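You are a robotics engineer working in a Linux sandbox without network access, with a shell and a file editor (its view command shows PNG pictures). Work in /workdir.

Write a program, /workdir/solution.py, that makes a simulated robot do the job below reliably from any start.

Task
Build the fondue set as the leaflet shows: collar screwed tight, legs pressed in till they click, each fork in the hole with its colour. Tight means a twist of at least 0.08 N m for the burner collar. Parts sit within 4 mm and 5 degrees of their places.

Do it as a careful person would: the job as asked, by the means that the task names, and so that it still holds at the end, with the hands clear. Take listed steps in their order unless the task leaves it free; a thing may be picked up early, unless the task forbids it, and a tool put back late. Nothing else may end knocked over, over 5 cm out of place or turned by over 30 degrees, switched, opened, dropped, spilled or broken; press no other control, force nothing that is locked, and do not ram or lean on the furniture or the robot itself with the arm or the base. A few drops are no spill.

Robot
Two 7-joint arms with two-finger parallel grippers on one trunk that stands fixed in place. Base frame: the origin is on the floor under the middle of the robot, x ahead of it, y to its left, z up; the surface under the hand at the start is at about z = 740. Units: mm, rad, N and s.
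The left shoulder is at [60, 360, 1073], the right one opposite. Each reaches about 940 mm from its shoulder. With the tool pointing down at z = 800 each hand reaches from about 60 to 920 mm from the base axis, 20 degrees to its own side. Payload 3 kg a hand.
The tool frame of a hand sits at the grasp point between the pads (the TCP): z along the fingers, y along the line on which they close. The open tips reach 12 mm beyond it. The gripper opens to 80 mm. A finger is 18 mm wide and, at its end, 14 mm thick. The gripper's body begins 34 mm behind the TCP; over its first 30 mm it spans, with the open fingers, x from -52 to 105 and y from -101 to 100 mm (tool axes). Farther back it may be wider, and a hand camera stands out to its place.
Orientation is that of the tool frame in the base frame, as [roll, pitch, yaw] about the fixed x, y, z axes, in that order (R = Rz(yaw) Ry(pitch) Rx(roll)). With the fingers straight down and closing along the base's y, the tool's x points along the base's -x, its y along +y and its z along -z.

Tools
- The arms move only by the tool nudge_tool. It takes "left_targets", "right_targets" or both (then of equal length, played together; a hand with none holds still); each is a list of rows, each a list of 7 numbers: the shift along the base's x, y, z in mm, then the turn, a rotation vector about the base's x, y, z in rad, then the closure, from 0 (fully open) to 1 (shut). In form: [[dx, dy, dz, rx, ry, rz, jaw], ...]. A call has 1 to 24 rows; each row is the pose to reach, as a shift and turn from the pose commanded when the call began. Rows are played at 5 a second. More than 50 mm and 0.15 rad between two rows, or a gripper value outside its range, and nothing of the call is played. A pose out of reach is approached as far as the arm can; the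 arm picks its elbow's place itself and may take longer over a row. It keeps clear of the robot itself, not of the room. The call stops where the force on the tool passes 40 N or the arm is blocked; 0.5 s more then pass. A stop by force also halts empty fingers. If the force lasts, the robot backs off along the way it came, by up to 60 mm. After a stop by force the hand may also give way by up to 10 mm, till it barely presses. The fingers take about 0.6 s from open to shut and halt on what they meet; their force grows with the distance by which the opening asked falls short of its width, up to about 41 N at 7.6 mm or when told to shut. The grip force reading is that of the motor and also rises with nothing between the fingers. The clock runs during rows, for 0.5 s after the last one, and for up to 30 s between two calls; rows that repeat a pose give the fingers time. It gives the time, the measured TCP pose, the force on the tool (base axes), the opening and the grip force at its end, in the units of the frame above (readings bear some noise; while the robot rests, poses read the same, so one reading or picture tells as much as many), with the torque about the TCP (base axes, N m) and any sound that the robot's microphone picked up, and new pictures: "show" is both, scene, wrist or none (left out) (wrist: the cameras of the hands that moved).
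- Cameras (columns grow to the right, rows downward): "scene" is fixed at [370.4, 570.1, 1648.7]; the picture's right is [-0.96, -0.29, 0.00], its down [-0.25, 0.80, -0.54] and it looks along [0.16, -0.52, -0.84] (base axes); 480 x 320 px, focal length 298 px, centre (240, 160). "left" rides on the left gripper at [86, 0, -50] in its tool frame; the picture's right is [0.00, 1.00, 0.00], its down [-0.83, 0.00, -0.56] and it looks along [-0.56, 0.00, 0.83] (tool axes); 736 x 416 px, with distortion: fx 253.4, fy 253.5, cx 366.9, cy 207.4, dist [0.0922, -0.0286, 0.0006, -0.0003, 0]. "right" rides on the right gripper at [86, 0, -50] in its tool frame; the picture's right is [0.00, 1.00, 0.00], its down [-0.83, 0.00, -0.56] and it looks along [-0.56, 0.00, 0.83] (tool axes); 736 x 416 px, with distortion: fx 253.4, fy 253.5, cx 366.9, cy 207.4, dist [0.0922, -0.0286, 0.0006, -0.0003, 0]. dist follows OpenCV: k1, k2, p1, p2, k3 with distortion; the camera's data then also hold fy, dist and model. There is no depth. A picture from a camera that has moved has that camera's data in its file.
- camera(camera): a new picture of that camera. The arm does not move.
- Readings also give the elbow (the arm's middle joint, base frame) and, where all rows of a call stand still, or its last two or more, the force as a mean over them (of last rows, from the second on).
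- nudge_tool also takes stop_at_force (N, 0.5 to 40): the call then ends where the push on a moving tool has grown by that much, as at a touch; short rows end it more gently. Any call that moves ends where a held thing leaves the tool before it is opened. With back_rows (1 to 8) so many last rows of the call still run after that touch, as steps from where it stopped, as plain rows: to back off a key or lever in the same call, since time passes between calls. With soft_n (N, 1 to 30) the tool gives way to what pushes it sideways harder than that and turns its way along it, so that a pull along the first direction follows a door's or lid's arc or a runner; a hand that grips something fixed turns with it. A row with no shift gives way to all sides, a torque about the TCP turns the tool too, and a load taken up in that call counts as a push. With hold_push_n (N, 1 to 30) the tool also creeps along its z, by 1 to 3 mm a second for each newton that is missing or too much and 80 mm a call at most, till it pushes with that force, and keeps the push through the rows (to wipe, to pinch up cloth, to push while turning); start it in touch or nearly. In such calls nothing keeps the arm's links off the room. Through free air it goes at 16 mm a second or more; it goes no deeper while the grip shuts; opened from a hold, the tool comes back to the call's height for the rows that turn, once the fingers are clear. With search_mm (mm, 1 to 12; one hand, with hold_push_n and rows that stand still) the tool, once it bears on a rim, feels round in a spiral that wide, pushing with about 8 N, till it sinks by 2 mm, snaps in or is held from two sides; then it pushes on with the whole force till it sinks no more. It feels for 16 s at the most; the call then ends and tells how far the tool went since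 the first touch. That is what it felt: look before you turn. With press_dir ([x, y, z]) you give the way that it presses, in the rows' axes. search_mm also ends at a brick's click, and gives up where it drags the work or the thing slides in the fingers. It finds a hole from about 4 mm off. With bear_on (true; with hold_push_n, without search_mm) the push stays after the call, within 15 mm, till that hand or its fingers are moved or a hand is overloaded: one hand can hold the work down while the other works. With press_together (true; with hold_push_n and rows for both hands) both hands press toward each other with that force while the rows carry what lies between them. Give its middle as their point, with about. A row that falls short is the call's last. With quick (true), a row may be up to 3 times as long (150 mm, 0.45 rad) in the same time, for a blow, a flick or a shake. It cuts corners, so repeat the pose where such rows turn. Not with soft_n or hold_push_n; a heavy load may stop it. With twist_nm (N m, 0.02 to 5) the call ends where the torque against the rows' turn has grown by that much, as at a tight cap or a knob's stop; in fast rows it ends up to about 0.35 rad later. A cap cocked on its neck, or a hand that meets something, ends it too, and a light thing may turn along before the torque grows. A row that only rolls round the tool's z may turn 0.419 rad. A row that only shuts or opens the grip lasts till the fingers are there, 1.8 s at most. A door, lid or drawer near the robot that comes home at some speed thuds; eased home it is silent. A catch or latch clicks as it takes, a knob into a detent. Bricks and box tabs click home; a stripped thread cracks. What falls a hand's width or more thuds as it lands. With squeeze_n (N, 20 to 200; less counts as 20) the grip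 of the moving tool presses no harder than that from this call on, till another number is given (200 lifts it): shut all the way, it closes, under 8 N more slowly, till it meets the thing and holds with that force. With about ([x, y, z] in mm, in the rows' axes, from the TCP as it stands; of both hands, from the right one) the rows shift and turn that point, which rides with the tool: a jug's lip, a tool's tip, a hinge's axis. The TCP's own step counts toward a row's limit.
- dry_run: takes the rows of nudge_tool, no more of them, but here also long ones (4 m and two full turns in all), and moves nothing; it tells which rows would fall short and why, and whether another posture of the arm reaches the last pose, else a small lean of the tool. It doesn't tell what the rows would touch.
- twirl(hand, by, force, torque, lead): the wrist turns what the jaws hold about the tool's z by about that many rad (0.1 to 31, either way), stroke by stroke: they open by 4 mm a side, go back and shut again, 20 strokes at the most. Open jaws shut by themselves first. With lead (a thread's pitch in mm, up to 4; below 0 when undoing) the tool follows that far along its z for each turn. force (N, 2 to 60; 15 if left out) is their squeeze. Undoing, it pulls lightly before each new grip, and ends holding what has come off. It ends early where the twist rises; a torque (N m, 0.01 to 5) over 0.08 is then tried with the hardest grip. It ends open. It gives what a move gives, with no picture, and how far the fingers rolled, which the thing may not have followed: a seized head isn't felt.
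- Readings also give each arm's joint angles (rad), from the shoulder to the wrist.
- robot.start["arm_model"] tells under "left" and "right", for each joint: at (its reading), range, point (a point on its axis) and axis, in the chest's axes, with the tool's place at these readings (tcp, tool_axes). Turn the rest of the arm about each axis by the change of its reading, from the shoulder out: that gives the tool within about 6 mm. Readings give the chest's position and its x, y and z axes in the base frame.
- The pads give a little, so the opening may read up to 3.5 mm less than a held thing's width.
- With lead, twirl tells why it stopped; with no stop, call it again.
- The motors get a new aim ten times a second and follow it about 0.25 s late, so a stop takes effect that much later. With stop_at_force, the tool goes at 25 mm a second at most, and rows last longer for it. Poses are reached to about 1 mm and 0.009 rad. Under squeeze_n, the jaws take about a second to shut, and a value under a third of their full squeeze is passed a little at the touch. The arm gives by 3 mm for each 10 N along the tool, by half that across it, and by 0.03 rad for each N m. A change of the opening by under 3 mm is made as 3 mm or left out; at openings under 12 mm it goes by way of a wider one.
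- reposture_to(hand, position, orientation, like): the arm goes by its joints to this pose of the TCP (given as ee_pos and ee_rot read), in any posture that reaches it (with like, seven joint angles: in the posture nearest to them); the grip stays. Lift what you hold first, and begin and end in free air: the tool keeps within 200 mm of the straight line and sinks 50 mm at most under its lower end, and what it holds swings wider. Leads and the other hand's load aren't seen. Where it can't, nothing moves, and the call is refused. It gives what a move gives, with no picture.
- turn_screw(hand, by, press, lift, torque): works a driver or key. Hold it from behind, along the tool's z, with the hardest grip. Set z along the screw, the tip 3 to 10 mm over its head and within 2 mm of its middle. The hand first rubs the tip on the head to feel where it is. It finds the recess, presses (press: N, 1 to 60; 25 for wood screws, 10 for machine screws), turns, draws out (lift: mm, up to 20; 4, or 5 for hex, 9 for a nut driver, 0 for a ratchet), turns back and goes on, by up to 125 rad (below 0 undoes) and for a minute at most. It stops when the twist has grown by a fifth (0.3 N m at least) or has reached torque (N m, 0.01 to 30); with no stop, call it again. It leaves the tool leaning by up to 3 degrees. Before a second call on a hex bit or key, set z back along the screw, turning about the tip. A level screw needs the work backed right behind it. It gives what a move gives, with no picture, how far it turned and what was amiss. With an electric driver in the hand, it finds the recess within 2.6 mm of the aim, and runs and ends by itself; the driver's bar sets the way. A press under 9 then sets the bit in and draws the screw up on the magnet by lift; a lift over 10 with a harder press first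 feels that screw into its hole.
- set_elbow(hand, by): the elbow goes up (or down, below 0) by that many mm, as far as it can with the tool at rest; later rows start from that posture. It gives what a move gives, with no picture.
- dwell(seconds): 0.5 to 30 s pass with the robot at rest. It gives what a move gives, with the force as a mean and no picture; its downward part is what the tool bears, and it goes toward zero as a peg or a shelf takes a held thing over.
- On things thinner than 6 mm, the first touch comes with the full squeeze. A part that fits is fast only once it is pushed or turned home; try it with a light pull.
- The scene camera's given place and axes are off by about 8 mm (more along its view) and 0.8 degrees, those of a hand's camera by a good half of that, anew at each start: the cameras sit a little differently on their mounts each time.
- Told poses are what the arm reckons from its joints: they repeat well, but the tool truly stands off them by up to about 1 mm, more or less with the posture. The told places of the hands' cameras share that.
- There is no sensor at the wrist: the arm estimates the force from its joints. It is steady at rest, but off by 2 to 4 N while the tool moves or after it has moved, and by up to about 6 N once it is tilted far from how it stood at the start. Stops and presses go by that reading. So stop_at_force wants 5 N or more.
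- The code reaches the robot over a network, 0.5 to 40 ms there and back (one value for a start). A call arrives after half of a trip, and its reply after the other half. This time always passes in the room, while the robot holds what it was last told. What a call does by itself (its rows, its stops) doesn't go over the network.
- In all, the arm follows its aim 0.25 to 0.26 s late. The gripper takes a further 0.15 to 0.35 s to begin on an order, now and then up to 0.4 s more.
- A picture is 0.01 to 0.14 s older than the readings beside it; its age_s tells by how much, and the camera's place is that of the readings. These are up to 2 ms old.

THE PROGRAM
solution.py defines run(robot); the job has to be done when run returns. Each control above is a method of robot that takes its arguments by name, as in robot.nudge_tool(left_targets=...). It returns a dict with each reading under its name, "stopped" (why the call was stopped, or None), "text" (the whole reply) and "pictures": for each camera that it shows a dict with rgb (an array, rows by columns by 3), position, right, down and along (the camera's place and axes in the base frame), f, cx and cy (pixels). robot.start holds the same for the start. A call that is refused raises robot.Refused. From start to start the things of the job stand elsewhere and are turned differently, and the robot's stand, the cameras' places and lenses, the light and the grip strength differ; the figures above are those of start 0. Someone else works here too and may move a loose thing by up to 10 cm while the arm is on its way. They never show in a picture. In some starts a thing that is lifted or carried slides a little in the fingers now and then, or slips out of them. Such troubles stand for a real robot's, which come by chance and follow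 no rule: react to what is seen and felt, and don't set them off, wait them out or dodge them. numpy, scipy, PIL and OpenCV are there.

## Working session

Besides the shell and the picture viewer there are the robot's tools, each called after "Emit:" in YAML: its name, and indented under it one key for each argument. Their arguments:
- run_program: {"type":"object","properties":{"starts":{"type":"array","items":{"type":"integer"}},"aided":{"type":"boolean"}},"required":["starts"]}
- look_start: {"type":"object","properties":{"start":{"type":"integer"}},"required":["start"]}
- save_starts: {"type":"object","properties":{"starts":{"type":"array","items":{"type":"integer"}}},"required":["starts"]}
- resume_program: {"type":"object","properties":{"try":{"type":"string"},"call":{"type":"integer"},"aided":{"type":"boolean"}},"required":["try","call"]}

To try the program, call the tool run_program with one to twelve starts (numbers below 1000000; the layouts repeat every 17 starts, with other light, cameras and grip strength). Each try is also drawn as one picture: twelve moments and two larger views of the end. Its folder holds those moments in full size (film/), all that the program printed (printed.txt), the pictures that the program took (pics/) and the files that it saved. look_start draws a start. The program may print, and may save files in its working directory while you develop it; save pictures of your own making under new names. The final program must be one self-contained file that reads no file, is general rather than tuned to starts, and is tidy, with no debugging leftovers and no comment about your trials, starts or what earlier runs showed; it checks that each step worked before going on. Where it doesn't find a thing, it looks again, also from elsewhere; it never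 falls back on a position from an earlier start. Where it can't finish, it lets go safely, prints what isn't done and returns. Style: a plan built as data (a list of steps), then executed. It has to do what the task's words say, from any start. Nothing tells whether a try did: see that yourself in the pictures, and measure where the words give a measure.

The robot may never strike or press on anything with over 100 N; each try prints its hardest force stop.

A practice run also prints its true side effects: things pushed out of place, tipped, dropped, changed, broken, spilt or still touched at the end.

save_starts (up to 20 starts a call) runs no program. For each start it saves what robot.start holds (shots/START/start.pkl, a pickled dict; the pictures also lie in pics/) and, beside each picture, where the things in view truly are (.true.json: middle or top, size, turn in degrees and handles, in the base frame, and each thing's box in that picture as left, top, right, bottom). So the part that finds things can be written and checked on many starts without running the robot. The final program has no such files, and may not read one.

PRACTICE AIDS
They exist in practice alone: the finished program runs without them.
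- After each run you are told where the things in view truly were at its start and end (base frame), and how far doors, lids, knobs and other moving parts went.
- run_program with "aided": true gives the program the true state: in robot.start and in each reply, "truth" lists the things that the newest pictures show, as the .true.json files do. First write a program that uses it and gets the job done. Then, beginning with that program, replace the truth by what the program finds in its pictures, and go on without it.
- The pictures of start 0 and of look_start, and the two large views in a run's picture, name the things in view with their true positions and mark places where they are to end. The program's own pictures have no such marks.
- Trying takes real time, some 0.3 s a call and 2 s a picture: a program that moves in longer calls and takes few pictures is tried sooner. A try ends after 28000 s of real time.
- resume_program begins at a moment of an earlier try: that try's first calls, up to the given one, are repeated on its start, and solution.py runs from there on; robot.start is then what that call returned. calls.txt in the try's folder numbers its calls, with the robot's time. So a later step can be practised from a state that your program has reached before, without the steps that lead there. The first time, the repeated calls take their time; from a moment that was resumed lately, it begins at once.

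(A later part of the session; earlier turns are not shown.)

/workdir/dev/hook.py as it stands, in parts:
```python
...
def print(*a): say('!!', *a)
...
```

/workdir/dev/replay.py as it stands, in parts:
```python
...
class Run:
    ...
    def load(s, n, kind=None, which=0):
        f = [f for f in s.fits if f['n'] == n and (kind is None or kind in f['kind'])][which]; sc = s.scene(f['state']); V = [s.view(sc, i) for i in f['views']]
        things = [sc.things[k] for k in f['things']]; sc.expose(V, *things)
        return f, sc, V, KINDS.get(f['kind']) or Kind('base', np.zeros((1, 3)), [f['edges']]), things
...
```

```bash
cd /workdir; diff -r src tmp/src_051 && echo same; grep -n 'stopped in row' runs/051_start230/log.txt | grep -v "stop_at_force': [678]" | cut -c1-330; echo; awk -F'[][]' '$2>=383 && $2<=408' runs/051_start230/log.txt | cut -c1-220 | tail -22; echo; awk -F'[][]' '$2>=400 && $2<=575' runs/051_start232/log.txt | grep -v 'fit ' | cut -c1-170 | head -60
```

```text
same
366:[406]    r {} [ 660.5 -327.3  839.4] F [-1.  -0.3 -2.4] op 0.0 | stopped in row 6 (right hand): the held thing left the tool; the commanded pose is now the measured one

[390]     fit pot ring x1 0.60 d [0.08 0.18 0.36] [0.1 0.  0. ]
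[390]     fit board x1 0.75 d [ 0.07  0.01 -0.15] [-0. -0.  0.]
[390]     fit base x1 0.57 d [-0.02 -0.35 -0.05] [ 0. -0.  0.]
[392]     fit pot ring x1 0.61 d [ 0.05  0.09 -0.03] [0. 0. 0.]
[392]     fit pot ring x1 0.61 d [0.18 0.09 0.43] [0.  0.1 0.1]
[392]     fit board x1 0.71 d [-0.05  0.14  0.02] [0. 0. 0.]
[392]     fit base x1 0.68 d [-0.04 -0.52  0.57] [ 0.   0.  -0.1]
[394]    r {'stop_at_force': 7} [600.3 -13.  865. ] F [-0.5 -0.9 -2.9] op 30.6 | stopped in row 9 
[394]   inserted at [-0.41  0.29  1.05] F [-0.5 -0.9 -2.9]
[397]     fit board x1 0.72 d [ 0.14  0.22 -0.09] [ 0.  -0.  -0.1]
[397]     fit pot ring x1 0.63 d [0.1  0.61 1.18] [-0.1 -0.2 -0.2]
[397] === 9 cheese pot t=780 real=1123
[397]   pick right [ 613. -318.  779.] cost 0.5 grip [48. 48. 64.] z [-0.  0. -1.] q [ 0.05  0.37  0.    2.02  0.    0.75 -0.7 ]
[400]     fit cheese pot x1 0.81 d [-0.04  0.3  -0.08] [-0.   0.   0.6]
[400]     fit cheese pot x1 0.81 d [-0.01 -0.   -0.02] [-0.  0.  0.]
[402]     fit cheese pot x1 0.79 d [-0.09 -0.01  0.14] [-0.  -0.  -0.1]
[402]     fit cheese pot x2 0.80 d [ 0.03 -0.03  0.03] [-0.  0.  0.]
[404]     fit cheese pot x1 0.71 d [-0.02  0.13  0.12] [-0.1 -0.  -0.1]
[404]     fit cheese pot x2 0.76 d [-0.02 -0.13  0.08] [-0. -0.  0.]
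[405]   picked: op 3.6 F [0.3 0.9 2.6] M [0.37 0.32 0.03]
[406]    r {} [ 660.5 -327.3  839.4] F [-1.  -0.3 -2.4] op 0.0 | stopped in row 6 (right hand): the held thing left the tool; the commanded pose is now the measured one
[407] !! Mishap with the cheese pot: it slipped out of the fingers.

[405] === 10 pickle bowl t=758 real=1129
[405]   pick right [ 821. -185.  761.] cost 1.5 grip [ 0.  0. 40.] z [ 0.52  0.   -0.85] q [ 0.1   0.87  0.07  1.32  0.63  0.83 -1.58]
[416]   picked: op 52.8 F [ 3.4 -0.8  0.7] M [-0.08  0.23  0.15]
[418]   GRIP changed [ 1.08  0.4  -1.75] [ 0.05 -9.88  0.93] op 52.8
[418]   insert
[425]    r {'stop_at_force': 7} [ 661.  -226.6  797.6] F [ 3.6 -1.5  0.2] op 52.8 | stopped in row 7 
[428]    r {'stop_at_force': 7} [ 662.1 -226.7  802.4] F [ 1.9 -0.1 -0.3] op 52.8 | stopped in row 5 
[431]    r {'stop_at_force': 7} [ 661.6 -225.8  797.7] F [ 2.6 -2.   1.6] op 52.8 | stopped in row 7 
[434]    r {'stop_at_force': 7} [ 660.6 -226.4  797.4] F [ 2.  -1.1 -0.5] op 52.8 | stopped in row 8 
[437]    r {'stop_at_force': 7} [ 660.7 -227.6  802.9] F [ 1.6  0.3 -1.3] op 52.8 | stopped in row 5 
[440]    r {'stop_at_force': 7} [ 661.3 -228.   802.9] F [ 1.1 -1.6  0.7] op 52.8 | stopped in row 5 
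[449]   GRIP changed [ 0.02  0.27 -0.36] [ 0.15  2.75 -0.07] op 52.8
[454]    r {'stop_at_force': 7} [ 660.9 -226.8  796.5] F [ 2.  -2.8 -0.2] op 52.8 | stopped in row 7 
[457]    r {'stop_at_force': 7} [ 662.  -226.9  796.6] F [ 1.4 -1.3 -0.9] op 52.8 | stopped in row 8 
[460]    r {'stop_at_force': 7} [ 662.  -226.3  796.4] F [ 1.9 -0.6  0.5] op 52.8 | stopped in row 7 
[463]    r {'stop_at_force': 7} [ 660.5 -226.6  796.3] F [ 2.9 -0.9  1.5] op 52.8 | stopped in row 7 
[466]    r {'stop_at_force': 7} [ 659.9 -227.8  796.3] F [ 0.7 -1.1  0.3] op 52.8 | stopped in row 8 
[469]    r {'stop_at_force': 7} [ 661.  -227.3  796.1] F [ 2.  -0.5 -0.5] op 52.8 | stopped in row 8 
[472]    r {'stop_at_force': 7} [ 662.8 -227.1  796.3] F [ 1.4 -1.6  0.5] op 52.8 | stopped in row 7 
[475]    r {'stop_at_force': 7} [ 662.1 -226.1  796.3] F [ 2.4 -1.1  0.1] op 52.8 | stopped in row 7 
[478]    r {'stop_at_force': 7} [ 660.5 -226.   796.6] F [ 2.7 -4.  -0.1] op 52.8 | stopped in row 8 
[481]    r {'stop_at_force': 7} [ 659.9 -226.5  795.8] F [ 3.2  0.4 -0.2] op 52.8 | stopped in row 8 
[484]    r {'stop_at_force': 7} [ 659.7 -227.6  795.9] F [ 2.1 -0.4 -0.4] op 52.8 | stopped in row 8 
[487]    r {'stop_at_force': 7} [ 660.1 -228.4  796. ] F [ 2.1 -1.9 -0.6] op 52.8 | stopped in row 8 
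[490]    r {'stop_at_force': 7} [ 661.2 -229.3  803.9] F [1.8 0.1 1.4] op 52.8 | stopped in row 5 
[493]    r {'stop_at_force': 7} [ 661.9 -228.2  795.9] F [ 3.5  0.2 -0.3] op 52.8 | stopped in row 8 
[509]    r {'stop_at_force': 7} [ 661.6 -227.2  795.4] F [ 2.5 -0.8  0.3] op 52.8 | stopped in row 8 
[512]    r {'stop_at_force': 7} [ 661.7 -227.5  795.6] F [ 2.6 -1.2  0.5] op 52.8 | stopped in row 7 
[515]    r {'stop_at_force': 7} [ 661.7 -226.9  795.6] F [ 1.2 -1.4  0.9] op 52.8 | stopped in row 7 
[518]    r {'stop_at_force': 7} [ 660.9 -227.3  795.5] F [ 2.9 -2.   1.1] op 52.8 | stopped in row 8 
[521]    r {'stop_at_force': 7} [ 660.9 -228.1  795.2] F [ 2.2 -0.3 -1. ] op 52.8 | stopped in row 8 
[524]    r {'stop_at_force': 7} [ 661.7 -228.5  795.4] F [ 2.6 -1.1  1.1] op 52.8 | stopped in row 7 
[527]    r {'stop_at_force': 7} [ 663.8 -226.6  806.2] F [ 1.9 -1.7 -0.4] op 52.8 | stopped in row 4 
[530]    r {'stop_at_force': 7} [ 662.2 -226.4  798.3] F [ 0.2 -1.2  1.2] op 52.8 | stopped in row 6 
[533]    r {'stop_at_force': 7} [ 660.8 -226.9  795.1] F [ 2.7 -1.2 -0.8] op 52.8 | stopped in row 8 
[536]    r {'stop_at_force': 7} [ 660.  -226.9  795.1] F [ 1.3 -1.8  0.4] op 52.8 | stopped in row 8 
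[539]    r {'stop_at_force': 7} [ 660.1 -228.1  795.2] F [ 2.8 -0.1  0.2] op 52.8 | stopped in row 8 
[542]    r {'stop_at_force': 7} [ 659.8 -228.7  795.3] F [1.8 0.  0.3] op 52.8 | stopped in row 8 
[545]    r {'stop_at_force': 7} [ 661.9 -229.7  803.9] F [ 2.1 -2.2 -1. ] op 52.8 | stopped in row 5 
[548]    r {'stop_at_force': 7} [ 662.  -228.1  797.6] F [ 1.  -0.5 -1.2] op 52.8 | stopped in row 6 
[550]   set down at [ 680. -350.  761.]
[555]    r {'stop_at_force': 6} [ 682.7 -349.7  781. ] F [ 1.9 -1.1 -2.2] op 52.8 | stopped in row 6 
[563] !! Mishap with the pickle bowl: it does not go in.
[563]   pick right [ 680. -350.  761.] cost 0.9 grip [ 0. 26. 39.] z [-0.  0. -1.] q [-0.01  0.51  0.    1.87 -0.    0.76 -0.8 ]
[572]   picked: op 5.3 F [1.  0.6 4. ] M [ 0.17  0.36 -0.07]
[575]   GRIP changed [-1.49 -0.14 -1.81] [4.75 0.13 2.66] op 5.3
[575]   insert
```

```bash
cd /workdir/dev; python3 - <<'E'
import pickle, glob, numpy as np
np.set_printoptions(precision=2, suppress=True, linewidth=200)
for d in sorted(glob.glob('../runs/051*')):
    rd = pickle.load(open(d + '/log.pkl', 'rb'))['reads']
    for h in ('left', 'right'):
        ns = [n for n in rd if abs(rd[n][h + '_joint angles'][2]) > 1.25]
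        if ns:
            print(d[-3:], h, ns)
            for n in range(ns[0] - 1, ns[-1] + 4):
                if n in rd: print('   ', n, np.array(rd[n][h + '_joint angles']), np.array(rd[n][h + '_ee_pos']).round(), rd[n][h + '_opening'])
E
ls ../runs/051_start230
```

```text
230 left [640, 642, 644, 645, 647, 648, 650, 651, 652, 653, 654]
    640 [-2.36 -0.35  2.48  2.86 -0.46 -0.3   0.76] [434. 297. 791.] 18.3
    642 [-2.4  -0.45  2.53  2.83 -0.47 -0.37  0.79] [434. 297. 770.] 18.3
    644 [-2.4  -0.45  2.53  2.83 -0.47 -0.37  0.79] [434. 297. 770.] 10.8
    645 [-2.31 -0.28  2.42  2.88 -0.46 -0.25  0.74] [433. 297. 805.] 10.5
    647 [-2.12  0.89  2.33  2.76 -0.89  1.01  0.95] [ 432.  297. 1044.] 10.5
    648 [-2.05  0.91  2.61  2.28 -0.62  1.49  0.81] [ 434.  297. 1260.] 10.5
    650 [-1.96  0.92  2.46  2.26 -0.56  1.49  0.63] [ 447.  300. 1234.] 10.5
    651 [-1.64  0.96  1.98  2.13 -0.41  1.54  0.11] [ 494.  310. 1141.] 10.5
    652 [-1.42  1.08  1.68  2.   -0.4   1.57 -0.15] [ 534.  320. 1060.] 10.5
    653 [-1.44  0.56  1.51  2.01  0.02  1.48 -0.52] [ 534.  320. 1061.] 10.5
    654 [-1.29  0.67  1.35  1.97 -0.03  1.45 -0.58] [ 554.  324. 1020.] 10.5
    655 [-1.04  0.37  1.01  1.96  0.25  1.48 -0.81] [ 554.  324. 1020.] 10.5
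    656 [-0.9   0.63  0.87  1.95  0.08  1.1  -0.95] [614. 338. 901.] 10.5
    657 [-0.45  0.47  0.37  1.93  0.39  1.16 -1.16] [614. 337. 902.] 10.5
234 left [667, 669, 671, 672, 674, 675, 677, 678, 679, 680]
    667 [-2.51 -0.35  2.51  2.86 -0.52 -0.32  0.67] [439. 328. 791.] 18.0
    669 [-2.45 -0.49  2.45  2.81 -0.63 -0.44  0.82] [439. 329. 770.] 18.0
    671 [-2.45 -0.49  2.45  2.81 -0.63 -0.44  0.82] [439. 329. 770.] 10.5
    672 [-2.41 -0.31  2.37  2.86 -0.67 -0.3   0.79] [439. 329. 805.] 10.5
    674 [-2.21  0.9   2.31  2.76 -0.9   0.98  0.83] [ 439.  328. 1045.] 10.5
    675 [-2.12  0.93  2.59  2.29 -0.61  1.47  0.69] [ 439.  330. 1260.] 10.5
    677 [-1.93  0.83  2.29  2.29 -0.41  1.43  0.49] [ 455.  292. 1166.] 10.5
    678 [-1.45  0.47  1.76  2.26 -0.25  1.29  0.4 ] [ 480.  233. 1015.] 10.5
    679 [-1.27  0.4   1.6   2.28 -0.26  1.2   0.43] [486. 218. 980.] 10.5
    680 [-1.16  0.37  1.5   2.3  -0.28  1.11  0.47] [490. 210. 957.] 10.5
    681 [-0.48  0.05  0.78  2.3   0.08  1.08  0.18] [490. 210. 956.] 10.5
    682 [-0.33  0.24  0.71  2.39 -0.28  0.69  0.57] [503. 177. 875.] 10.5
    683 [ 0.09  0.18  0.3   2.4  -0.12  0.67  0.46] [503. 176. 876.] 10.5
calls.txt
film
film.png
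log.pkl
log.txt
pics
printed.txt
solution.py
```

```bash
cd /workdir; ls; wc -l solution.py src/*.py; grep -n REFUSED runs/051_start230/log.txt runs/051_start234/log.txt | head -20
```

```text
__pycache__
dev
pics
runs
shots
solution.py
src
start0
tmp
  2459 solution.py
   118 src/00_head.py
   213 src/10_parts.py
   367 src/20_vision.py
   214 src/30_arm.py
   357 src/40_scene.py
   237 src/50_grips.py
   198 src/55_fallen.py
   272 src/60_skills.py
   380 src/70_job.py
  4815 total
runs/051_start230/log.txt:570:[649] REFUSED reposture_to it found no way there; nothing moved
runs/051_start234/log.txt:595:[676] REFUSED reposture_to it found no way there; nothing moved
```

```bash
cd /workdir; cat src/40_scene.py
```

```text
# --------------------------------------------------------------------------------------------- scene

@dataclass(eq=False)
class Thing:
    kind: Kind
    pose: np.ndarray
    seat: np.ndarray = None         # once it is built in: its pose in the board's frame
    lost: bool = False              # it has fallen or been moved, and pose is only where it last was
    doubts: int = 0                 # how often a close look has failed to make it out
    put_off: bool = False           # building it in has failed, so others of its kind go first
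    places: list = field(default_factory=list)      # the poses from which it was taken and for which it was meant
    tried: list = field(default_factory=list)       # the arms and grips that have gone for it where it lies
    fitters: list = field(default_factory=list)     # the arms that have tried to build it in

    @property
    def cloud(self):
        return apply(self.pose, self.kind.skin)

    @property
    def centre(self):
        return apply(self.pose, [self.kind.middle])[0]

    @property
    def toppled(self):
        return self.kind in TUMBLED and lean(self.pose) > 0.6

    @property
    def looks(self):
        return TUMBLED[self.kind] if self.toppled else self.kind


class Scene:
    """The robot, the table and what is known of the things on it."""

    def __init__(self, robot):
        readings = dict(robot.start)
        self.robot = robot
        self.arms = [Arm(robot, name, readings) for name in ("left", "right")]
        self.level = TABLE_LEVEL
        self.floor = TABLE_LEVEL + 130      # the hands stay above this until the things are known
        self.low, self.high = np.array([300.0, -690.0]), np.array([900.0, 700.0])
        self.things, self.board = [], None

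    @property
    def time(self):
        return self.arms[0].readings["t"]

    def partner(self, arm):
        return self.arms[arm is self.arms[0]]

    def built(self, *kinds):
        names = [kind.name for kind in kinds]
        return [thing for thing in self.things if thing.seat is not None and (not kinds or thing.kind.name in names)]

    def loose(self, kind):
        return [thing for thing in self.things if thing.seat is None and thing.kind is kind]

    def lost(self):
        return [thing for thing in self.things if thing.lost]

    def others(self, *things):
        return [thing for thing in self.things if thing not in things]

    def place_board(self, pose):
        for thing in self.built():
            thing.pose = pose @ thing.seat

    def set_seat(self, thing, seat):
        """Notes that a thing is built in, or with None that it is not. The board's edges under built things do not show."""
        thing.seat, bare = seat, np.ones(len(BOARD.edges), bool)
        for part in self.built()[1:]:
            bare &= cKDTree(apply(part.seat, part.kind.skin)).query(BOARD.edges[:, :3])[0] > 5
        self.board.kind = replace(BOARD, outlines=[BOARD.edges[bare]], hub=0)
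        self.place_board(self.board.pose)

    def look(self, arm):
        picture = self.robot.camera(camera=arm.name)["pictures"][arm.name]
        skin = np.concatenate([each.skin() for each in self.arms])
        return View(picture, arm.pose, arm.mount, arm.name, skin[length(skin - spot(arm.pose @ arm.mount)) > 45])

    def expose(self, views, *things, allowance=10.0):
        """Prepares views for a look at these things: all the others may hide them."""
        clutter = np.concatenate([np.zeros((0, 3))] + [thing.cloud for thing in self.others(*things)])
        for view in views:
            view.hide_behind(clutter, allowance)

    def fit(self, views, guess, *things):
        """Improves and judges a guess about these things, if enough of them shows; returns the guess."""
        self.expose(views, *things)
        if max(view.edge_support(guess.kind.edges, guess.pose)[1] for view in views) >= 0.05:
            guess.veils = {view: view.veil for view in views}
            home_in(views, guess)
            with remounted(views, adjust(views, [guess])):
                guess.merit = likeness(views, guess.kind, guess.best, close=True)
        return guess


class Room:
    """What one arm has to keep clear of."""

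    def __init__(self, scene, arm, things, mind_partner=True):
        self.scene, self.arm = scene, arm
        self.trees = [(cKDTree(np.concatenate([thing.cloud for thing in things])), 0)] if things else []
        if mind_partner:
            partner = cKDTree(scene.partner(arm).skin())
            berth = np.clip(partner.query(arm.skin())[0].min() - 25, 15, 45)       # narrower if the arms are close already
            self.trees.append((partner, berth))

    def distances(self, points, far):
        """From each point to the table, the walls beside and behind it and the things, but far at the most."""
        x, y, z = np.moveaxis(points, -1, 0)
        gaps = np.minimum(np.minimum(z - self.scene.floor, far), np.minimum(y - self.scene.low[1], self.scene.high[0] - x))
        for tree, berth in self.trees:
            near = ((points > tree.mins - far - berth) & (points < tree.maxes + far + berth)).all(-1)
            gaps[near] = np.minimum(gaps[near], tree.query(points[near], distance_upper_bound=far + berth)[0] - berth)
        return gaps

    def gaps(self, poses, joints, skin, far):
        """The least clearance of the hand's skin and of the arm at each pose; all but the fingers keep an extra margin."""
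        points = apply(poses, skin)
        hand = np.minimum(self.distances(points, far + 2.5) - 2.5 * (skin[:, 2] < -33), points[..., 0] - TRUNK_FRONT)
        links = self.distances(self.arm.links(joints), far + 80) - LINK_RADII - 9
        return np.minimum(hand.min(-1), links.min(-1)).clip(max=far)


# -------------------------------------------------------------------------------------------- travel

def moving_skin(arm):
    skin = hand_skin(arm.opening)[::2]
    return np.r_[skin, apply(inverse(arm.grip), arm.held.kind.skin)] if arm.held else skin


def crossing(arm, start, start_joints, end, end_joints, pace, straight):
    """Rows that turn the tool as the joints would, on a straight line or else on the joints' own arc."""
    offset = spot(end) - spot(start)
    swing = max(np.abs(end_joints - start_joints).max(), length(turn_between(start, end)))
    shares = np.r_[0, paced(1.3 * length(offset), 1.2 * swing, pace)][:, None]
    joints = start_joints + shares * (end_joints - start_joints)
    poses = arm.chain(joints)[2]
    errors = [np.r_[spot(want) - spot(got), turn_between(got, want)] for want, got in ((start, poses[0]), (end, poses[-1]))]
    errors = (1 - shares) * errors[0] + shares * errors[1]
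    places = spot(start) + shares * offset if straight else spot(poses) + errors[:, :3]
    poses = turn(errors[:, 3:]) @ poses
    poses[:, :3, 3] = places
    return poses[1:], joints[1:]


def route(room, goal, posture, in_need=False):
    """The lowest way up, across and down to a goal that keeps its distance: poses, and a posture for each; or None.

    In need, it may pass things more closely, run at a slant, and turn the tool where a joint would reach its limit.
    """
    arm = room.arm
    start, skin = arm.pose, moving_skin(arm)
    margin, pace = (20, 28) if arm.held else (35, 44)
    ends, postures = np.array([start, goal]), np.array([arm.joints, posture])
    allowed = np.minimum(room.gaps(ends, postures, skin, 10) - 2, 4 if in_need else 8)
    best, widest = None, 6
    heights = spot(ends)[:, 2]
    sags = (1, 0.5, 0) if (arm.held or in_need) and np.ptp(heights) > 60 else (0,)
    for rise, sag, (straight, pull) in product((0, 30, 65, 100, 135, 175, 240), sags, ((True, 0), (False, 0), (False, 0.15))):
        vias = ends.copy()
        vias[:, :2, 3] += pull * (arm.shoulder[:2] + (420, 0) - spot(ends)[:, :2])
        vias[:, 2, 3] = heights.max() + rise + sag * (heights - heights.max())
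        tops, leeway = arm.track(vias, postures)
        if leeway.min() < 0.02:
            if not in_need:
                continue
            tops = np.clip(tops, arm.low + 0.1, arm.high - 0.1)
            vias[leeway < 0.02] = arm.chain(tops)[2][leeway < 0.02]
        up, down = glide(start, vias[0], pace), glide(vias[1], goal, pace)
        rising, sinking = np.linspace(postures[0], tops[0], len(up)), np.linspace(tops[1], posture, len(down))
        across, joints = crossing(arm, vias[0], tops[0], vias[1], tops[1], pace, straight)
        joints, leeway = arm.track(across, joints)
        gap = room.gaps(across, joints, skin, margin).min() if leeway.min() >= 0.02 else 0
        if gap > widest and (np.array([room.gaps(*way, skin, 10).min() for way in ((up, rising), (down, sinking))]) >= allowed).all():
            best, widest = (np.r_[up, across, down], np.r_[rising, joints, sinking]), gap
            if gap >= margin - 1:
                break
    return best


def mend_posture(room, planned):
    """Brings the elbow back to where it was planned, if there is room for the swing that this gives the tool."""
    arm, skin = room.arm, moving_skin(room.arm)
    planned = arm.track(arm.pose[None], planned[None], 4)[0][0]
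    if np.abs(arm.joints - planned).max() > 0.25:
        points = apply(arm.chain(np.linspace(arm.joints, planned, 7))[2], skin)
        if length(points - points[0]).max() < room.gaps(arm.pose[None], arm.joints[None], skin, 45)[0] - 8:
            arm.take_posture(planned)
    return np.abs(arm.joints - planned).max() < 0.5


def untwist(scene, arm):
    """With the hand near the shoulder, the elbow may swing right round. It is brought back high up, as the tool swings wide then."""
    if abs(arm.joints[2]) > 1.3:
        arm.move(raised(arm.pose, scene.level + 520 - spot(arm.pose)[2]))
        arm.take_posture(arm.solve(arm.pose[None])[0][0])


def travel(scene, arm, goal, posture=None):
    """Takes the hand, with what it holds, to a pose in free air. Where the arm strays from the plan, it plans anew."""
    if posture is None:
        posture = arm.solve(goal[None])[0][0]
    room = Room(scene, arm, scene.others(arm.held))
    for _ in range(4):
        untwist(scene, arm)
        way = route(room, goal, posture) or route(room, goal, posture, in_need=True)
        if not way:
            raise Trouble(f"the {arm.name} arm finds no way")
        poses, postures = way
        swing = np.cumsum(np.abs(np.diff(postures, axis=0)).max(1))
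        *stretches, last = np.array_split(np.arange(len(poses)), np.searchsorted(swing, np.arange(0.6, swing[-1] - 0.15, 0.6)) + 1)
        if all(arm.reaches(poses[rows], 12, 0.1) and mend_posture(room, postures[rows[-1]]) for rows in stretches if len(rows)):
            if arm.reaches(np.r_[poses[last], [goal]], 12, 0.1):
                break
    if length(spot(goal) - spot(arm.pose)) > 20:
        raise Trouble(f"the {arm.name} arm fell short")
    mend_posture(room, posture)
    if not arm.is_at(goal, 2.5, 0.025):
        arm.move(goal, 10)


def park(scene, arm):
    home = shift(370, max(620 * arm.side, scene.low[1] + 190), scene.level + 360) @ DOWN
    if length(spot(arm.pose) - spot(home)) > 20:
        travel(scene, arm, home)


def from_eye(arm, eyes, azimuths, tilts):
    """Tool poses that put the camera at the eyes; at tilt 0 the fingers point down, below 0 the camera looks up more."""
    return shift(*np.moveaxis(np.asarray(eyes, float), -1, 0)) @ turn(Z, azimuths) @ turn(Y, tilts) @ DOWN @ shift(*-spot(arm.mount))


def look_at(scene, arm, point, earlier=(), distances=(150, 210, 280, 360), elevation=0.6):
    """A view of a point from as near as the arm can get, if possible at right angles to the earlier views."""
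    azimuth, slope, distance = (grid.ravel() for grid in np.meshgrid(np.arange(24) * np.pi / 12, (0.4, 0.6, 0.85, 1.15), distances))
    sights = np.c_[np.cos(slope) * np.cos(azimuth), np.cos(slope) * np.sin(azimuth), -np.sin(slope)]
    eyes = point - distance[:, None] * sights
    room, skin = Room(scene, arm, scene.others(arm.held)), moving_skin(arm) if arm.held else hand_skin(FULL_OPENING)
    rays = point - np.linspace(45, distance, 50).T[..., None] * sights[:, None]
    costs = distance / 200 + np.abs(slope - elevation) + 5.0 * (room.distances(rays, 9).min(-1) < 9)
    for view in earlier:
        costs += 2.5 * (unit(sights[:, :2]) @ unit((point - spot(view.camera))[:2])) ** 2
    index, swing, tilt = (grid.ravel() for grid in np.meshgrid(np.arange(len(eyes)), (0, 0.6, -0.6), (0.2, 0, -0.35, -0.7)))
    tools = from_eye(arm, eyes[index], azimuth[index] + swing, tilt)
    x, y, depth = (sights[index, None] @ (tools @ arm.mount)[:, :3, :3])[:, 0].T
    costs = costs[index] + 0.4 * np.abs(swing) + 0.3 * np.abs(tilt) + 0.5 * np.abs(y / depth)
    framed = (np.abs(x) < 0.9 * depth) & (y > -0.5 * depth) & (y < 0.25 * depth) & (length(spot(tools) - arm.shoulder) < 950)
    order = np.flatnonzero(framed)[np.argsort(costs[framed])]
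    for some in np.array_split(order, len(order) // 60 + 1):
        joints, leeway = arm.solve(tools[some])
        for tool, posture in zip(tools[some][leeway > 0.2], joints[leeway > 0.2]):
            if room.gaps(tool[None], posture[None], skin, 25)[0] >= 25:
                with suppress(Trouble):
                    travel(scene, arm, tool, posture)
                    if arm.jaw > 0.1 and not arm.held:
                        arm.set_opening(FULL_OPENING)       # gets the fingers out of the picture's middle
                    return scene.look(arm)
    raise Refusal(f"the {arm.name} camera cannot get a view")


# -------------------------------------------------------------------------------------------- survey

ABSENT = 0.2        # a part with less likeness than this is not there
LIKELY = 0.3        # the least likeness that is worth a closer look
PRESENT = 0.42      # the least likeness, in close views, of a part that is where it should be
SURE = 0.5          # the likeness at which a part that is searched for needs no second look
INVENTORY = [(POT, 1), (RING, 1), (RAIL, 1), (BOWL, 3), (LEAFLET, 1), (FULL_BLOCK, 1), *((kind, 1) for kind in FORKS.values()),
             (CUP, 1), (BURNER, 1), (COLLAR, 1), (SNUFFER, 1)]


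def nearest_arm(scene, point):
    arm = min(scene.arms, key=lambda each: length(point - each.shoulder))
    park(scene, scene.partner(arm))
    return arm


def sweep_table(scene, aside=0):
    """Views of the whole table."""
    views = []
    for arm, (inner, outer) in zip(scene.arms, ((90, 400), (-200, -540))):
        park(scene, scene.partner(arm))
        for x, y, tilt in ((430, inner, 0.25), (590, inner, 0.03), (590, outer, 0.03), (430, outer, 0.25)):
            eye = x + abs(aside) / 2, max(y + aside, scene.low[1] + 150), scene.level + 315
            travel(scene, arm, from_eye(arm, eye, 0, tilt))
            views.append(scene.look(arm))
    scene.expose(views)
    return views


def calibrate_cameras(scene, rough, far):
    """Looks at the board from all sides with both cameras; tells whether the views agree on it."""
    views = []
    for arm in scene.arms[::-1]:
        park(scene, scene.partner(arm))
        target = spot(rough) + (-20, 40 * arm.side, 0)
        azimuth = np.arctan2(*(target - arm.shoulder)[1::-1])
        for swing, tilt, distance in ((0, -0.35, 280), (-1.2, 0, 250), (0, 0.3, 250), (1.2, 0, 250)):
            tool = from_eye(arm, target, azimuth + swing * arm.side, tilt)
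            tool = shift(*-distance * (tool @ arm.mount)[:3, 2]) @ tool
            tool = raised(tool, max(0, scene.floor + 35 - spot(tool)[2]))
            if arm.solve(tool[None])[1][0] > 0.1:
                travel(scene, arm, tool)
                views.append(scene.look(arm))
    scene.expose(views)
    merit, pose, mounts = calibrate(views, far, [rough, rough @ turn(Z, np.pi)])
    if merit > 0.45:
        for arm in scene.arms:
            arm.mount = mounts[arm.name]
        scene.board = Thing(BOARD, pose, np.eye(4))
        scene.things.append(scene.board)
        scene.level = spot(pose)[2] - BOARD_TOP
    return scene.board is not None


def find(scene, views, kind, count):
    """The poses of count parts of a kind; where the views leave doubt, it takes closer ones and adds them."""
    rest, low, high = raised(kind.rest, scene.level), scene.low + (5, 30), scene.high - 30
    for attempt in range(3):
        scene.expose(views)
        found = search(views, kind, rest, low, high, count + 1)
        merits = [merit for merit, _ in found] + [0] * (count + 1)
        if merits[count - 1] > max(SURE - 0.06 * attempt, merits[count] * (1.1 - 0.05 * attempt)):
            return [pose for _, pose in found[:count]]
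        for merit, pose in found[count - 1:] if merits[count - 1] > LIKELY else ():
            if merit > merits[count - 1] - 0.1:
                point = apply(pose, [kind.middle])[0]
                views.append(look_at(scene, nearest_arm(scene, point), point, views[-1:] * attempt, (250, 320, 400), 1.0))
        if merits[count - 1] <= LIKELY:
            views += sweep_table(scene, (70, -70, 35)[attempt])
    raise Trouble(f"the {kind.name} cannot be found")


def survey(scene):
    """Calibrates the cameras and finds everything on the table."""
    for aside in (0, 70, -70):
        views = sweep_table(scene, aside)
        low, high = table_outline(views, scene.level)
        if any(calibrate_cameras(scene, pose, views) for _, pose in search(views, BOARD, raised(BOARD.rest, scene.level), low, high, 2)):
            break
    else:
        raise Trouble("the board cannot be found")
    for view in views:
        view.mount = next(arm.mount for arm in scene.arms if arm.name == view.hand)
    scene.low, scene.high = table_outline(views, scene.level)
    for kind, count in INVENTORY:
        for pose in find(scene, views, kind, count):
            if kind is FULL_BLOCK:
                scene.things += [Thing(LEG_BLOCK, pose)] + [Thing(LEG, pose @ hole) for hole in BLOCK_HOLES]
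            else:
                scene.things.append(Thing(kind, pose))
    racks = np.array([scene.loose(kind)[0].pose for kind in FORKS.values()]) @ inverse(FORK_IN_RACK)
    scene.things.append(Thing(FORK_RACK, shift(*np.median(spot(racks), 0)) @ turn(Z, np.median(heading(racks)))))
    scene.floor = scene.level
```

```bash
cd /workdir; cat src/30_arm.py; ls runs/051_start230; grep -n -i 'stop\|force' runs/051_start230/calls.txt | head -20; cat runs/051_start230/printed.txt | tail -20
```

```text
# ---------------------------------------------------------------------------------------------- arms

FULL_OPENING, SHUT = 80.0, 1.2
TRUNK_FRONT = 200.0
GIVE = 0.5          # of the arm under a push, in mm for each N
FINGER = np.concatenate([box_skin((-9, 0, -6), (9, 14, 12), 3.6), box_skin((-10, 2, -34), (10, 14, -10), 5)])
FINGER[:, 1] *= 1 + (12 - FINGER[:, 2]) / 58
PALM = np.concatenate([
    box_skin((-21, -101, -107), (21, 101, -34), 7), box_skin((-22, -95, -140), (22, 95, -107), 12),
    box_skin((-52, -16, -80), (-21, 16, -36), 6), box_skin((73, -15, -78), (107, 15, -48), 6),
    np.concatenate([box_skin((x, -5, -112 + x / 2), (x + 10, 5, -96 + x / 2)) for x in range(21, 72, 10)])])
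# Balls that stand for an arm: a joint, how far back from it along the link, how far inward along its axis, the radius.
LINK_BALLS = np.array([
    (6, 50, 0, 47), (6, 100, 0, 48), (6, 145, 0, 48), (5, 0, -15, 54),
    (5, 0, 0, 56), (5, 0, 45, 56), (5, 0, 82, 53), (5, 60, 70, 52), (5, 120, 60, 52), (5, 180, 35, 58), (5, 240, 5, 60), (5, 300, 0, 60),
    (3, 0, -55, 60), (3, 0, 0, 60), (3, 0, 55, 60), (2, 20, 0, 62), (2, 110, 0, 62), (2, 200, 0, 62)])
LINK_RADII = LINK_BALLS[:, 3].astype(float)
BALL = unit(box_skin((-1, -1, -1), (1, 1, 1), 0.25))


def hand_skin(opening):
    finger = FINGER + (0, opening / 2, 0)
    return np.r_[finger, finger * (1, -1, 1), PALM]


class Arm:
    """One arm: its readings, its kinematics and the calls that move it."""

    def __init__(self, robot, name, readings):
        self.robot, self.name, self.readings = robot, name, readings
        model = robot.start["arm_model"][name]
        chest = shift(*robot.start["chest position"])
        chest[:3, :3] = np.transpose(robot.start["chest axes"])
        self.points, self.axes = apply(chest, model["point"]), unit(rotate(chest, model["axis"]))
        self.zero, (self.low, self.high) = np.array(model["at"], float), np.transpose(model["range"])
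        self.tool_at_zero = chest @ shift(*model["tcp"])
        self.tool_at_zero[:3, :3] = Rotation.from_matrix(chest[:3, :3] @ np.transpose(model["tool_axes"])).as_matrix()
        self.outward = np.sign(self.axes[6] @ self.tool_at_zero[:3, 2])      # the way in which the roll axes point
        self.shoulder = self.points[0]
        self.side = np.sign(self.shoulder[1])
        picture = robot.start["pictures"][name]
        camera = shift(*picture["position"])
        camera[:3, :3] = Rotation.from_matrix(np.transpose([picture[key] for key in ("right", "down", "along")])).as_matrix()
        self.mount = inverse(self.pose) @ camera
        self.jaw = 0.0
        self.held = None                    # the thing in the hand
        self.grip = self.first_grip = None  # the tool's pose in that thing's frame, now and when it was taken
        self.span, self.sounds = 0.0, ""    # the opening with which it was gripped, and what has been heard since

    def reading(self, key):
        return np.array(self.readings[f"{self.name}_{key}"], float)

    @property
    def pose(self):
        pose = shift(*self.reading("ee_pos"))
        pose[:3, :3] = Rotation.from_euler("xyz", self.reading("ee_rot")).as_matrix()
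        return pose

    @property
    def joints(self):
        return self.reading("joint angles")

    @property
    def opening(self):
        return float(self.reading("opening"))

    @property
    def slide(self):
        return length(spot(self.grip) - spot(self.first_grip))

    @property
    def blind(self):
        """It takes the other hand's camera to see how the held thing lies in the fingers."""
        return self.held.kind.awkward or self.held.kind is LEG and abs(self.grip[2, 2]) < 0.85

    def chain(self, joints):
        """For a stack of postures: a point on each joint's axis, the axes, and the tool's pose."""
        motion, points, axes = np.eye(4), [], []
        for point, axis, angles in zip(self.points, self.axes, (joints - self.zero).T):
            motion = motion @ shift(*point) @ turn(axis, angles) @ shift(*-point)
            points.append(apply(motion, [point])[:, 0])
            axes.append(rotate(motion, [axis])[:, 0])
        return np.stack(points, 1), np.stack(axes, 1), motion @ self.tool_at_zero

    def links(self, joints):
        """Centres of the balls (LINK_RADII) that stand for the arm behind the gripper."""
        points, axes, _ = self.chain(joints)
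        joint, back, inward, _ = LINK_BALLS.T
        return points[:, joint] - self.outward * back[:, None] * axes[:, joint - joint % 2] - self.side * inward[:, None] * axes[:, joint]

    def skin(self):
        balls = self.links(self.joints[None])[0, :, None] + LINK_RADII[:, None, None] * BALL
        return np.r_[apply(self.pose, hand_skin(self.opening)), balls.reshape(-1, 3)]

    def track(self, poses, joints, rounds=10):
        """Postures near the given ones for a stack of tool poses, and their leeway to the joints' limits (< 0: out of reach)."""
        low, high = np.maximum(self.low, [-9, -9, -9, 0.5, -9, -9, -9]), self.high
        for k in range(rounds):
            points, axes, tool = self.chain(joints)
            miss = np.c_[(spot(poses) - spot(tool)) / 300, turn_between(tool, poses)][..., None]
            jacobian = np.concatenate([np.cross(axes, spot(tool)[:, None] - points) / 300, axes], -1).swapaxes(1, 2)
            ease = 0.5 * (np.exp((low - joints) / 0.3) - np.exp((joints - high) / 0.3)) - joints * (0, 0, 0.25, 0, 0.02, 0, 0)
            ease = (np.clip(ease, -0.3, 0.3) * (k < rounds - 4))[..., None]
            gram = jacobian @ jacobian.swapaxes(1, 2) + 1e-3 * np.eye(6)
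            step = (ease + jacobian.swapaxes(1, 2) @ np.linalg.solve(gram, miss - jacobian @ ease))[..., 0]
            joints = np.clip(joints + step / np.maximum(1, length(step) / 0.6)[:, None], low - 0.3, high + 0.3)
        return joints, np.where(length(miss[..., 0]) < 0.01, np.minimum(joints - low, high - joints).min(1), -1)

    def solve(self, poses):
        """The easiest posture for each of a stack of tool poses, and its leeway."""
        away = spot(poses) - 150 * poses[:, :3, 2] - self.shoulder
        best, leeway = np.zeros((len(poses), 7)), np.full(len(poses), -2.0)
        for roll in (0.0, 1.5, -1.5):
            todo = np.flatnonzero((leeway < 0.3) & (length(away) < 825) & ((roll == 0) | (poses[:, 2, 2] > -0.9)))
            if not len(todo):
                continue
            joints = np.tile([0.0, 0.2, 0.0, 1.9, roll, 0.9, (self.low[6] + self.high[6]) / 2], (len(todo), 1))
            joints[:, 0] = np.arctan2(away[todo, 1], away[todo, 0]) * self.outward
            joints[:, 6] += heading(inverse(self.chain(joints)[2]) @ poses[todo]) * self.outward
            joints, found = self.track(poses[todo], joints, 20)
            better = found > leeway[todo] + 0.1
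            best[todo[better]], leeway[todo[better]] = joints[better], found[better]
        return best, leeway

    def finds_held_at(self, pose):
        self.held.pose, self.grip = pose, inverse(pose) @ self.pose

    def rows(self, poses, jaw=None):
        start = self.pose
        closure = np.full(len(poses), self.jaw if jaw is None else jaw)
        return np.c_[spot(poses) - spot(start), turn_between(start, poses), closure].tolist()

    def call(self, control, **arguments):
        try:
            reply = getattr(self.robot, control)(**arguments)
        except self.robot.Refused as refusal:
            raise Refusal(f"the {self.name} arm declined: {refusal}") from refusal
        self.readings.update(reply)
        self.sounds += str(reply.get("heard", ""))
        if self.held:
            self.held.pose = self.pose @ inverse(self.grip)
            if "left the tool" in reply["text"]:
                self.stay(5)        # the fingers may catch it again
            if self.jaw == 1 and self.opening < max(self.span - 4, SHUT):
                self.held.lost, self.held = True, None
                raise Trouble("it slipped out of the fingers")
        if "leant on" in reply["text"]:
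            raise Trouble(f"the {self.name} arm touched something")
        return reply

    def play(self, poses, **options):
        """Moves through the poses, one row each unless that is too long; returns the reply of the last call made."""
        poses = np.concatenate([glide(start, end, 46, eased=False) for start, end in zip([self.pose, *poses], poses)])
        for some in np.array_split(poses, -(-len(poses) // 21)):
            reply = self.call("nudge_tool", **{f"{self.name}_targets": self.rows(some)}, **options)
            if reply["stopped"] or length(spot(self.pose) - spot(some[-1])) > 15:
                break
        return reply

    def is_at(self, pose, mm, rad):
        return length(spot(self.pose) - spot(pose)) < mm and length(turn_between(self.pose, pose)) < rad

    def reaches(self, poses, mm, rad):
        """Moves through free air; tells whether the hand has come that close to the last pose."""
        stopped = self.play(poses)["stopped"]
        if stopped:
            raise Trouble(f"the {self.name} arm was stopped: {stopped}")
        return self.is_at(poses[-1], mm, rad)

    def move(self, goal, pace=25.0):
        """Moves along a straight line and makes sure that the hand has arrived."""
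        if not any(self.reaches(np.r_[glide(self.pose, goal, pace), [goal]], mm, rad) for mm, rad in ((2.5, 0.025), (6, 0.05))):
            raise Trouble(f"the {self.name} arm fell short")

    def feel(self, goal, force=8.0, pace=4.0):
        """Moves slowly toward the goal; tells whether something was met."""
        return bool(self.play(glide(self.pose, goal, pace, eased=False), stop_at_force=force)["stopped"])

    def stay(self, rows, **options):
        return self.call("nudge_tool", **{f"{self.name}_targets": [[0, 0, 0, 0, 0, 0, self.jaw]] * rows}, **options)

    def ease_off(self):
        """Takes back a downward push."""
        for _ in range(3):
            push = self.reading("ft_force")[2]
            if push > 4:
                self.play(raised(self.pose, GIVE * push * np.array([0.5, 1, 1])))

    def set_opening(self, opening, **options):
        self.jaw = float(np.clip(1 - opening / FULL_OPENING, 0, 1))
        return self.stay(3, **options)

    def take_posture(self, joints):
        """Moves the elbow while the tool stays about where it is; the arm may decline."""
        with suppress(Refusal):
            self.call("reposture_to", hand=self.name, position=self.reading("ee_pos").tolist(),
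                      orientation=self.reading("ee_rot").tolist(), like=joints.tolist())


def paced(distance, angle, pace, eased=True):
    """Shares of a way, one for each row, such that no row is longer than pace."""
    count = int(np.ceil(max(distance / pace, angle / (0.003 * max(pace, 20)), 1e-3))) + 2 * eased
    middles = np.arange(count) + 0.5
    steps = np.minimum(1, np.minimum(middles, count - middles) / 2) if eased else np.ones(count)
    return np.cumsum(steps) / steps.sum()


def glide(start, goal, pace, eased=True):
    """Rows along the straight line between two poses."""
    offset, rotation = spot(goal) - spot(start), turn_between(start, goal)
    shares = paced(length(offset), length(rotation), pace, eased)
    return shift(*(spot(start) + shares[:, None] * offset).T) @ turn(rotation, shares) @ shift(*-spot(start)) @ start
calls.txt
film
film.png
log.pkl
log.txt
pics
printed.txt
solution.py
```

```bash
cd /workdir; sed -n 560,585p runs/051_start230/log.txt | cut -c1-260; echo; sed -n 585,610p runs/051_start234/log.txt | cut -c1-260
```

```text
[641]     fit white fork x1 0.55 d [-0.38  0.17 -0.18] [ 0.  -0.   0.1]
[641]     fit white fork x2 0.60 d [ 0.23 -0.05 -0.06] [-0.   0.  -0.1]
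[643]     fit white fork x1 0.61 d [-0.62 -0.11 -0.05] [-0.   0.   0.1]
[643]     fit white fork x2 0.58 d [ 0.21  0.1  -0.09] [-0.  0.  0.]
[644]   picked: op 10.8 F [-0.7 -3.1 -0.6] M [ 0.38 -0.06 -0.05]
[646]     fit red fork x1 0.73 d [-0.13  0.27 -0.02] [-0.   0.   0.1]
[646]     fit yellow fork x1 0.74 d [-0.3   0.27 -0.  ] [ 0.  -0.1  0.4]
[646]     fit green fork x1 0.62 d [ 0.1  -0.64 -0.01] [ 0.  -0.  -0.5]
[646]     fit blue fork x1 0.77 d [-0.21  0.17  0.09] [ 0.  -0.1  0.3]
[646]   set down at [695. 315. 746.]
[649] REFUSED reposture_to it found no way there; nothing moved
[663]    l {'stop_at_force': 6} [674.5 351.3 756.7] F [-0.1 -1.1  0.6] op 10.5 | stopped in row 6 
[665]   pick left [695. 315. 747.] cost 1.6 grip [ 10.   0. 200.] z [-0.96  0.   -0.28] q [-0.11  0.42  0.03  2.14  0.5   0.52 -1.56]
[668]     fit white fork x1 0.64 d [ 1.6  -0.02 -0.01] [0.  0.  0.5]
[668]     fit white fork x1 0.64 d [ 0.03 -0.01 -0.02] [0. 0. 0.]
[668]     fit red fork x1 0.71 d [ 0.06 -0.49  0.11] [ 0.  -0.  -0.2]
[668]     fit yellow fork x1 -1.00 d [0. 0. 0.] [0. 0. 0.]
[668]     fit blue fork x1 0.54 d [ 0.03 -0.23  0.04] [-0.  -0.  -0.2]
[670]     fit white fork x1 0.53 d [-0.28  0.6  -0.12] [ 0.  0. -0.]
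[670]     fit white fork x2 0.58 d [ 0.24 -0.48 -0.13] [0. 0. 0.]
[672]     fit white fork x1 0.51 d [-0.32  0.3   0.02] [ 0.   0.  -0.1]
[672]     fit white fork x2 0.52 d [ 0.05  0.05 -0.12] [0.  0.  0.1]
[673]   picked: op 10.5 F [ 1.7 -5.  -1. ] M [ 0.32 -0.1   0.09]
[675]     fit red fork x1 0.59 d [ 0.03 -0.27  0.13] [ 0.  -0.1 -0.3]
[675]     fit yellow fork x1 -1.00 d [0. 0. 0.] [0. 0. 0.]
[675]     fit green fork x1 0.65 d [ 0.02 -0.2   0.15] [-0.   0.   0.1]

[666]     fit yellow fork x1 0.63 d [0.57 1.13 0.15] [-0.   0.  -0.3]
[668]     fit blue fork x1 0.56 d [-1.42 -0.31 -0.04] [-0.   0.  -0.1]
[668]     fit blue fork x2 0.62 d [ 1.02  0.13 -0.15] [ 0.  -0.1  0. ]
[670]     fit blue fork x1 0.39 d [-2.21 -0.16  0.17] [-0.  0. -0.]
[670]     fit blue fork x2 0.49 d [-0.95 -0.13  0.03] [ 0. -0. -0.]
[671]   picked: op 10.5 F [-1.  -2.7 -1.2] M [ 0.07 -0.16  0.03]
[673]     fit red fork x1 0.57 d [-0.49  0.35 -0.08] [ 0.  -0.1 -0.5]
[673]     fit yellow fork x1 0.60 d [-0.56  0.2   0.  ] [-0.   0.  -0.3]
[673]     fit green fork x1 0.67 d [-0.2   0.81 -0.12] [ 0.  -0.2 -0.8]
[673]   set down at [610. 140. 746.]
[676] REFUSED reposture_to it found no way there; nothing moved
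[689]    l {'stop_at_force': 6} [519.  139.4 756.7] F [ 0.3 -2.7  0.4] op 10.5 | stopped in row 7 
[691]   pick left [610. 140. 747.] cost 1.7 grip [ 10.   0. 200.] z [-0.96  0.   -0.28] q [ 0.68  0.24 -0.26  2.52 -0.39  0.15  0.82]
[694]     fit blue fork x1 0.70 d [ 1.87 -0.71 -0.01] [ 0.   0.  -0.2]
[694]     fit blue fork x1 0.70 d [ 0.05 -0.02 -0.03] [ 0.  0. -0.]
[694]     fit red fork x1 0.72 d [ 0.4  -0.68  0.  ] [-0.  -0.   0.3]
[694]     fit green fork x1 0.63 d [ 0.42 -0.17 -0.12] [ 0.  -0.   0.4]
[696]     fit blue fork x1 0.58 d [-0.94  0.16 -0.05] [ 0.  -0.   0.1]
[696]     fit blue fork x2 0.65 d [ 0.73 -0.06 -0.13] [ 0. -0. -0.]
[698]     fit blue fork x1 0.58 d [-1.89  0.62  0.23] [ 0.  0. -0.]
[698]     fit blue fork x2 0.58 d [ 0.29 -0.23  0.1 ] [0. 0. 0.]
[699]   picked: op 10.5 F [ 1.9 -0.2 -0.7] M [-0.02  0.25 -0.04]
[701]     fit red fork x1 0.61 d [ 0.01 -0.09  0.02] [ 0.  -0.1  0.4]
[701]     fit yellow fork x1 0.60 d [ 0.01 -0.09 -0.08] [-0. -0.  0.]
[701]     fit green fork x1 0.73 d [-0.4  -0.03  0.06] [-0.  -0.   0.2]
[701]   insert
```

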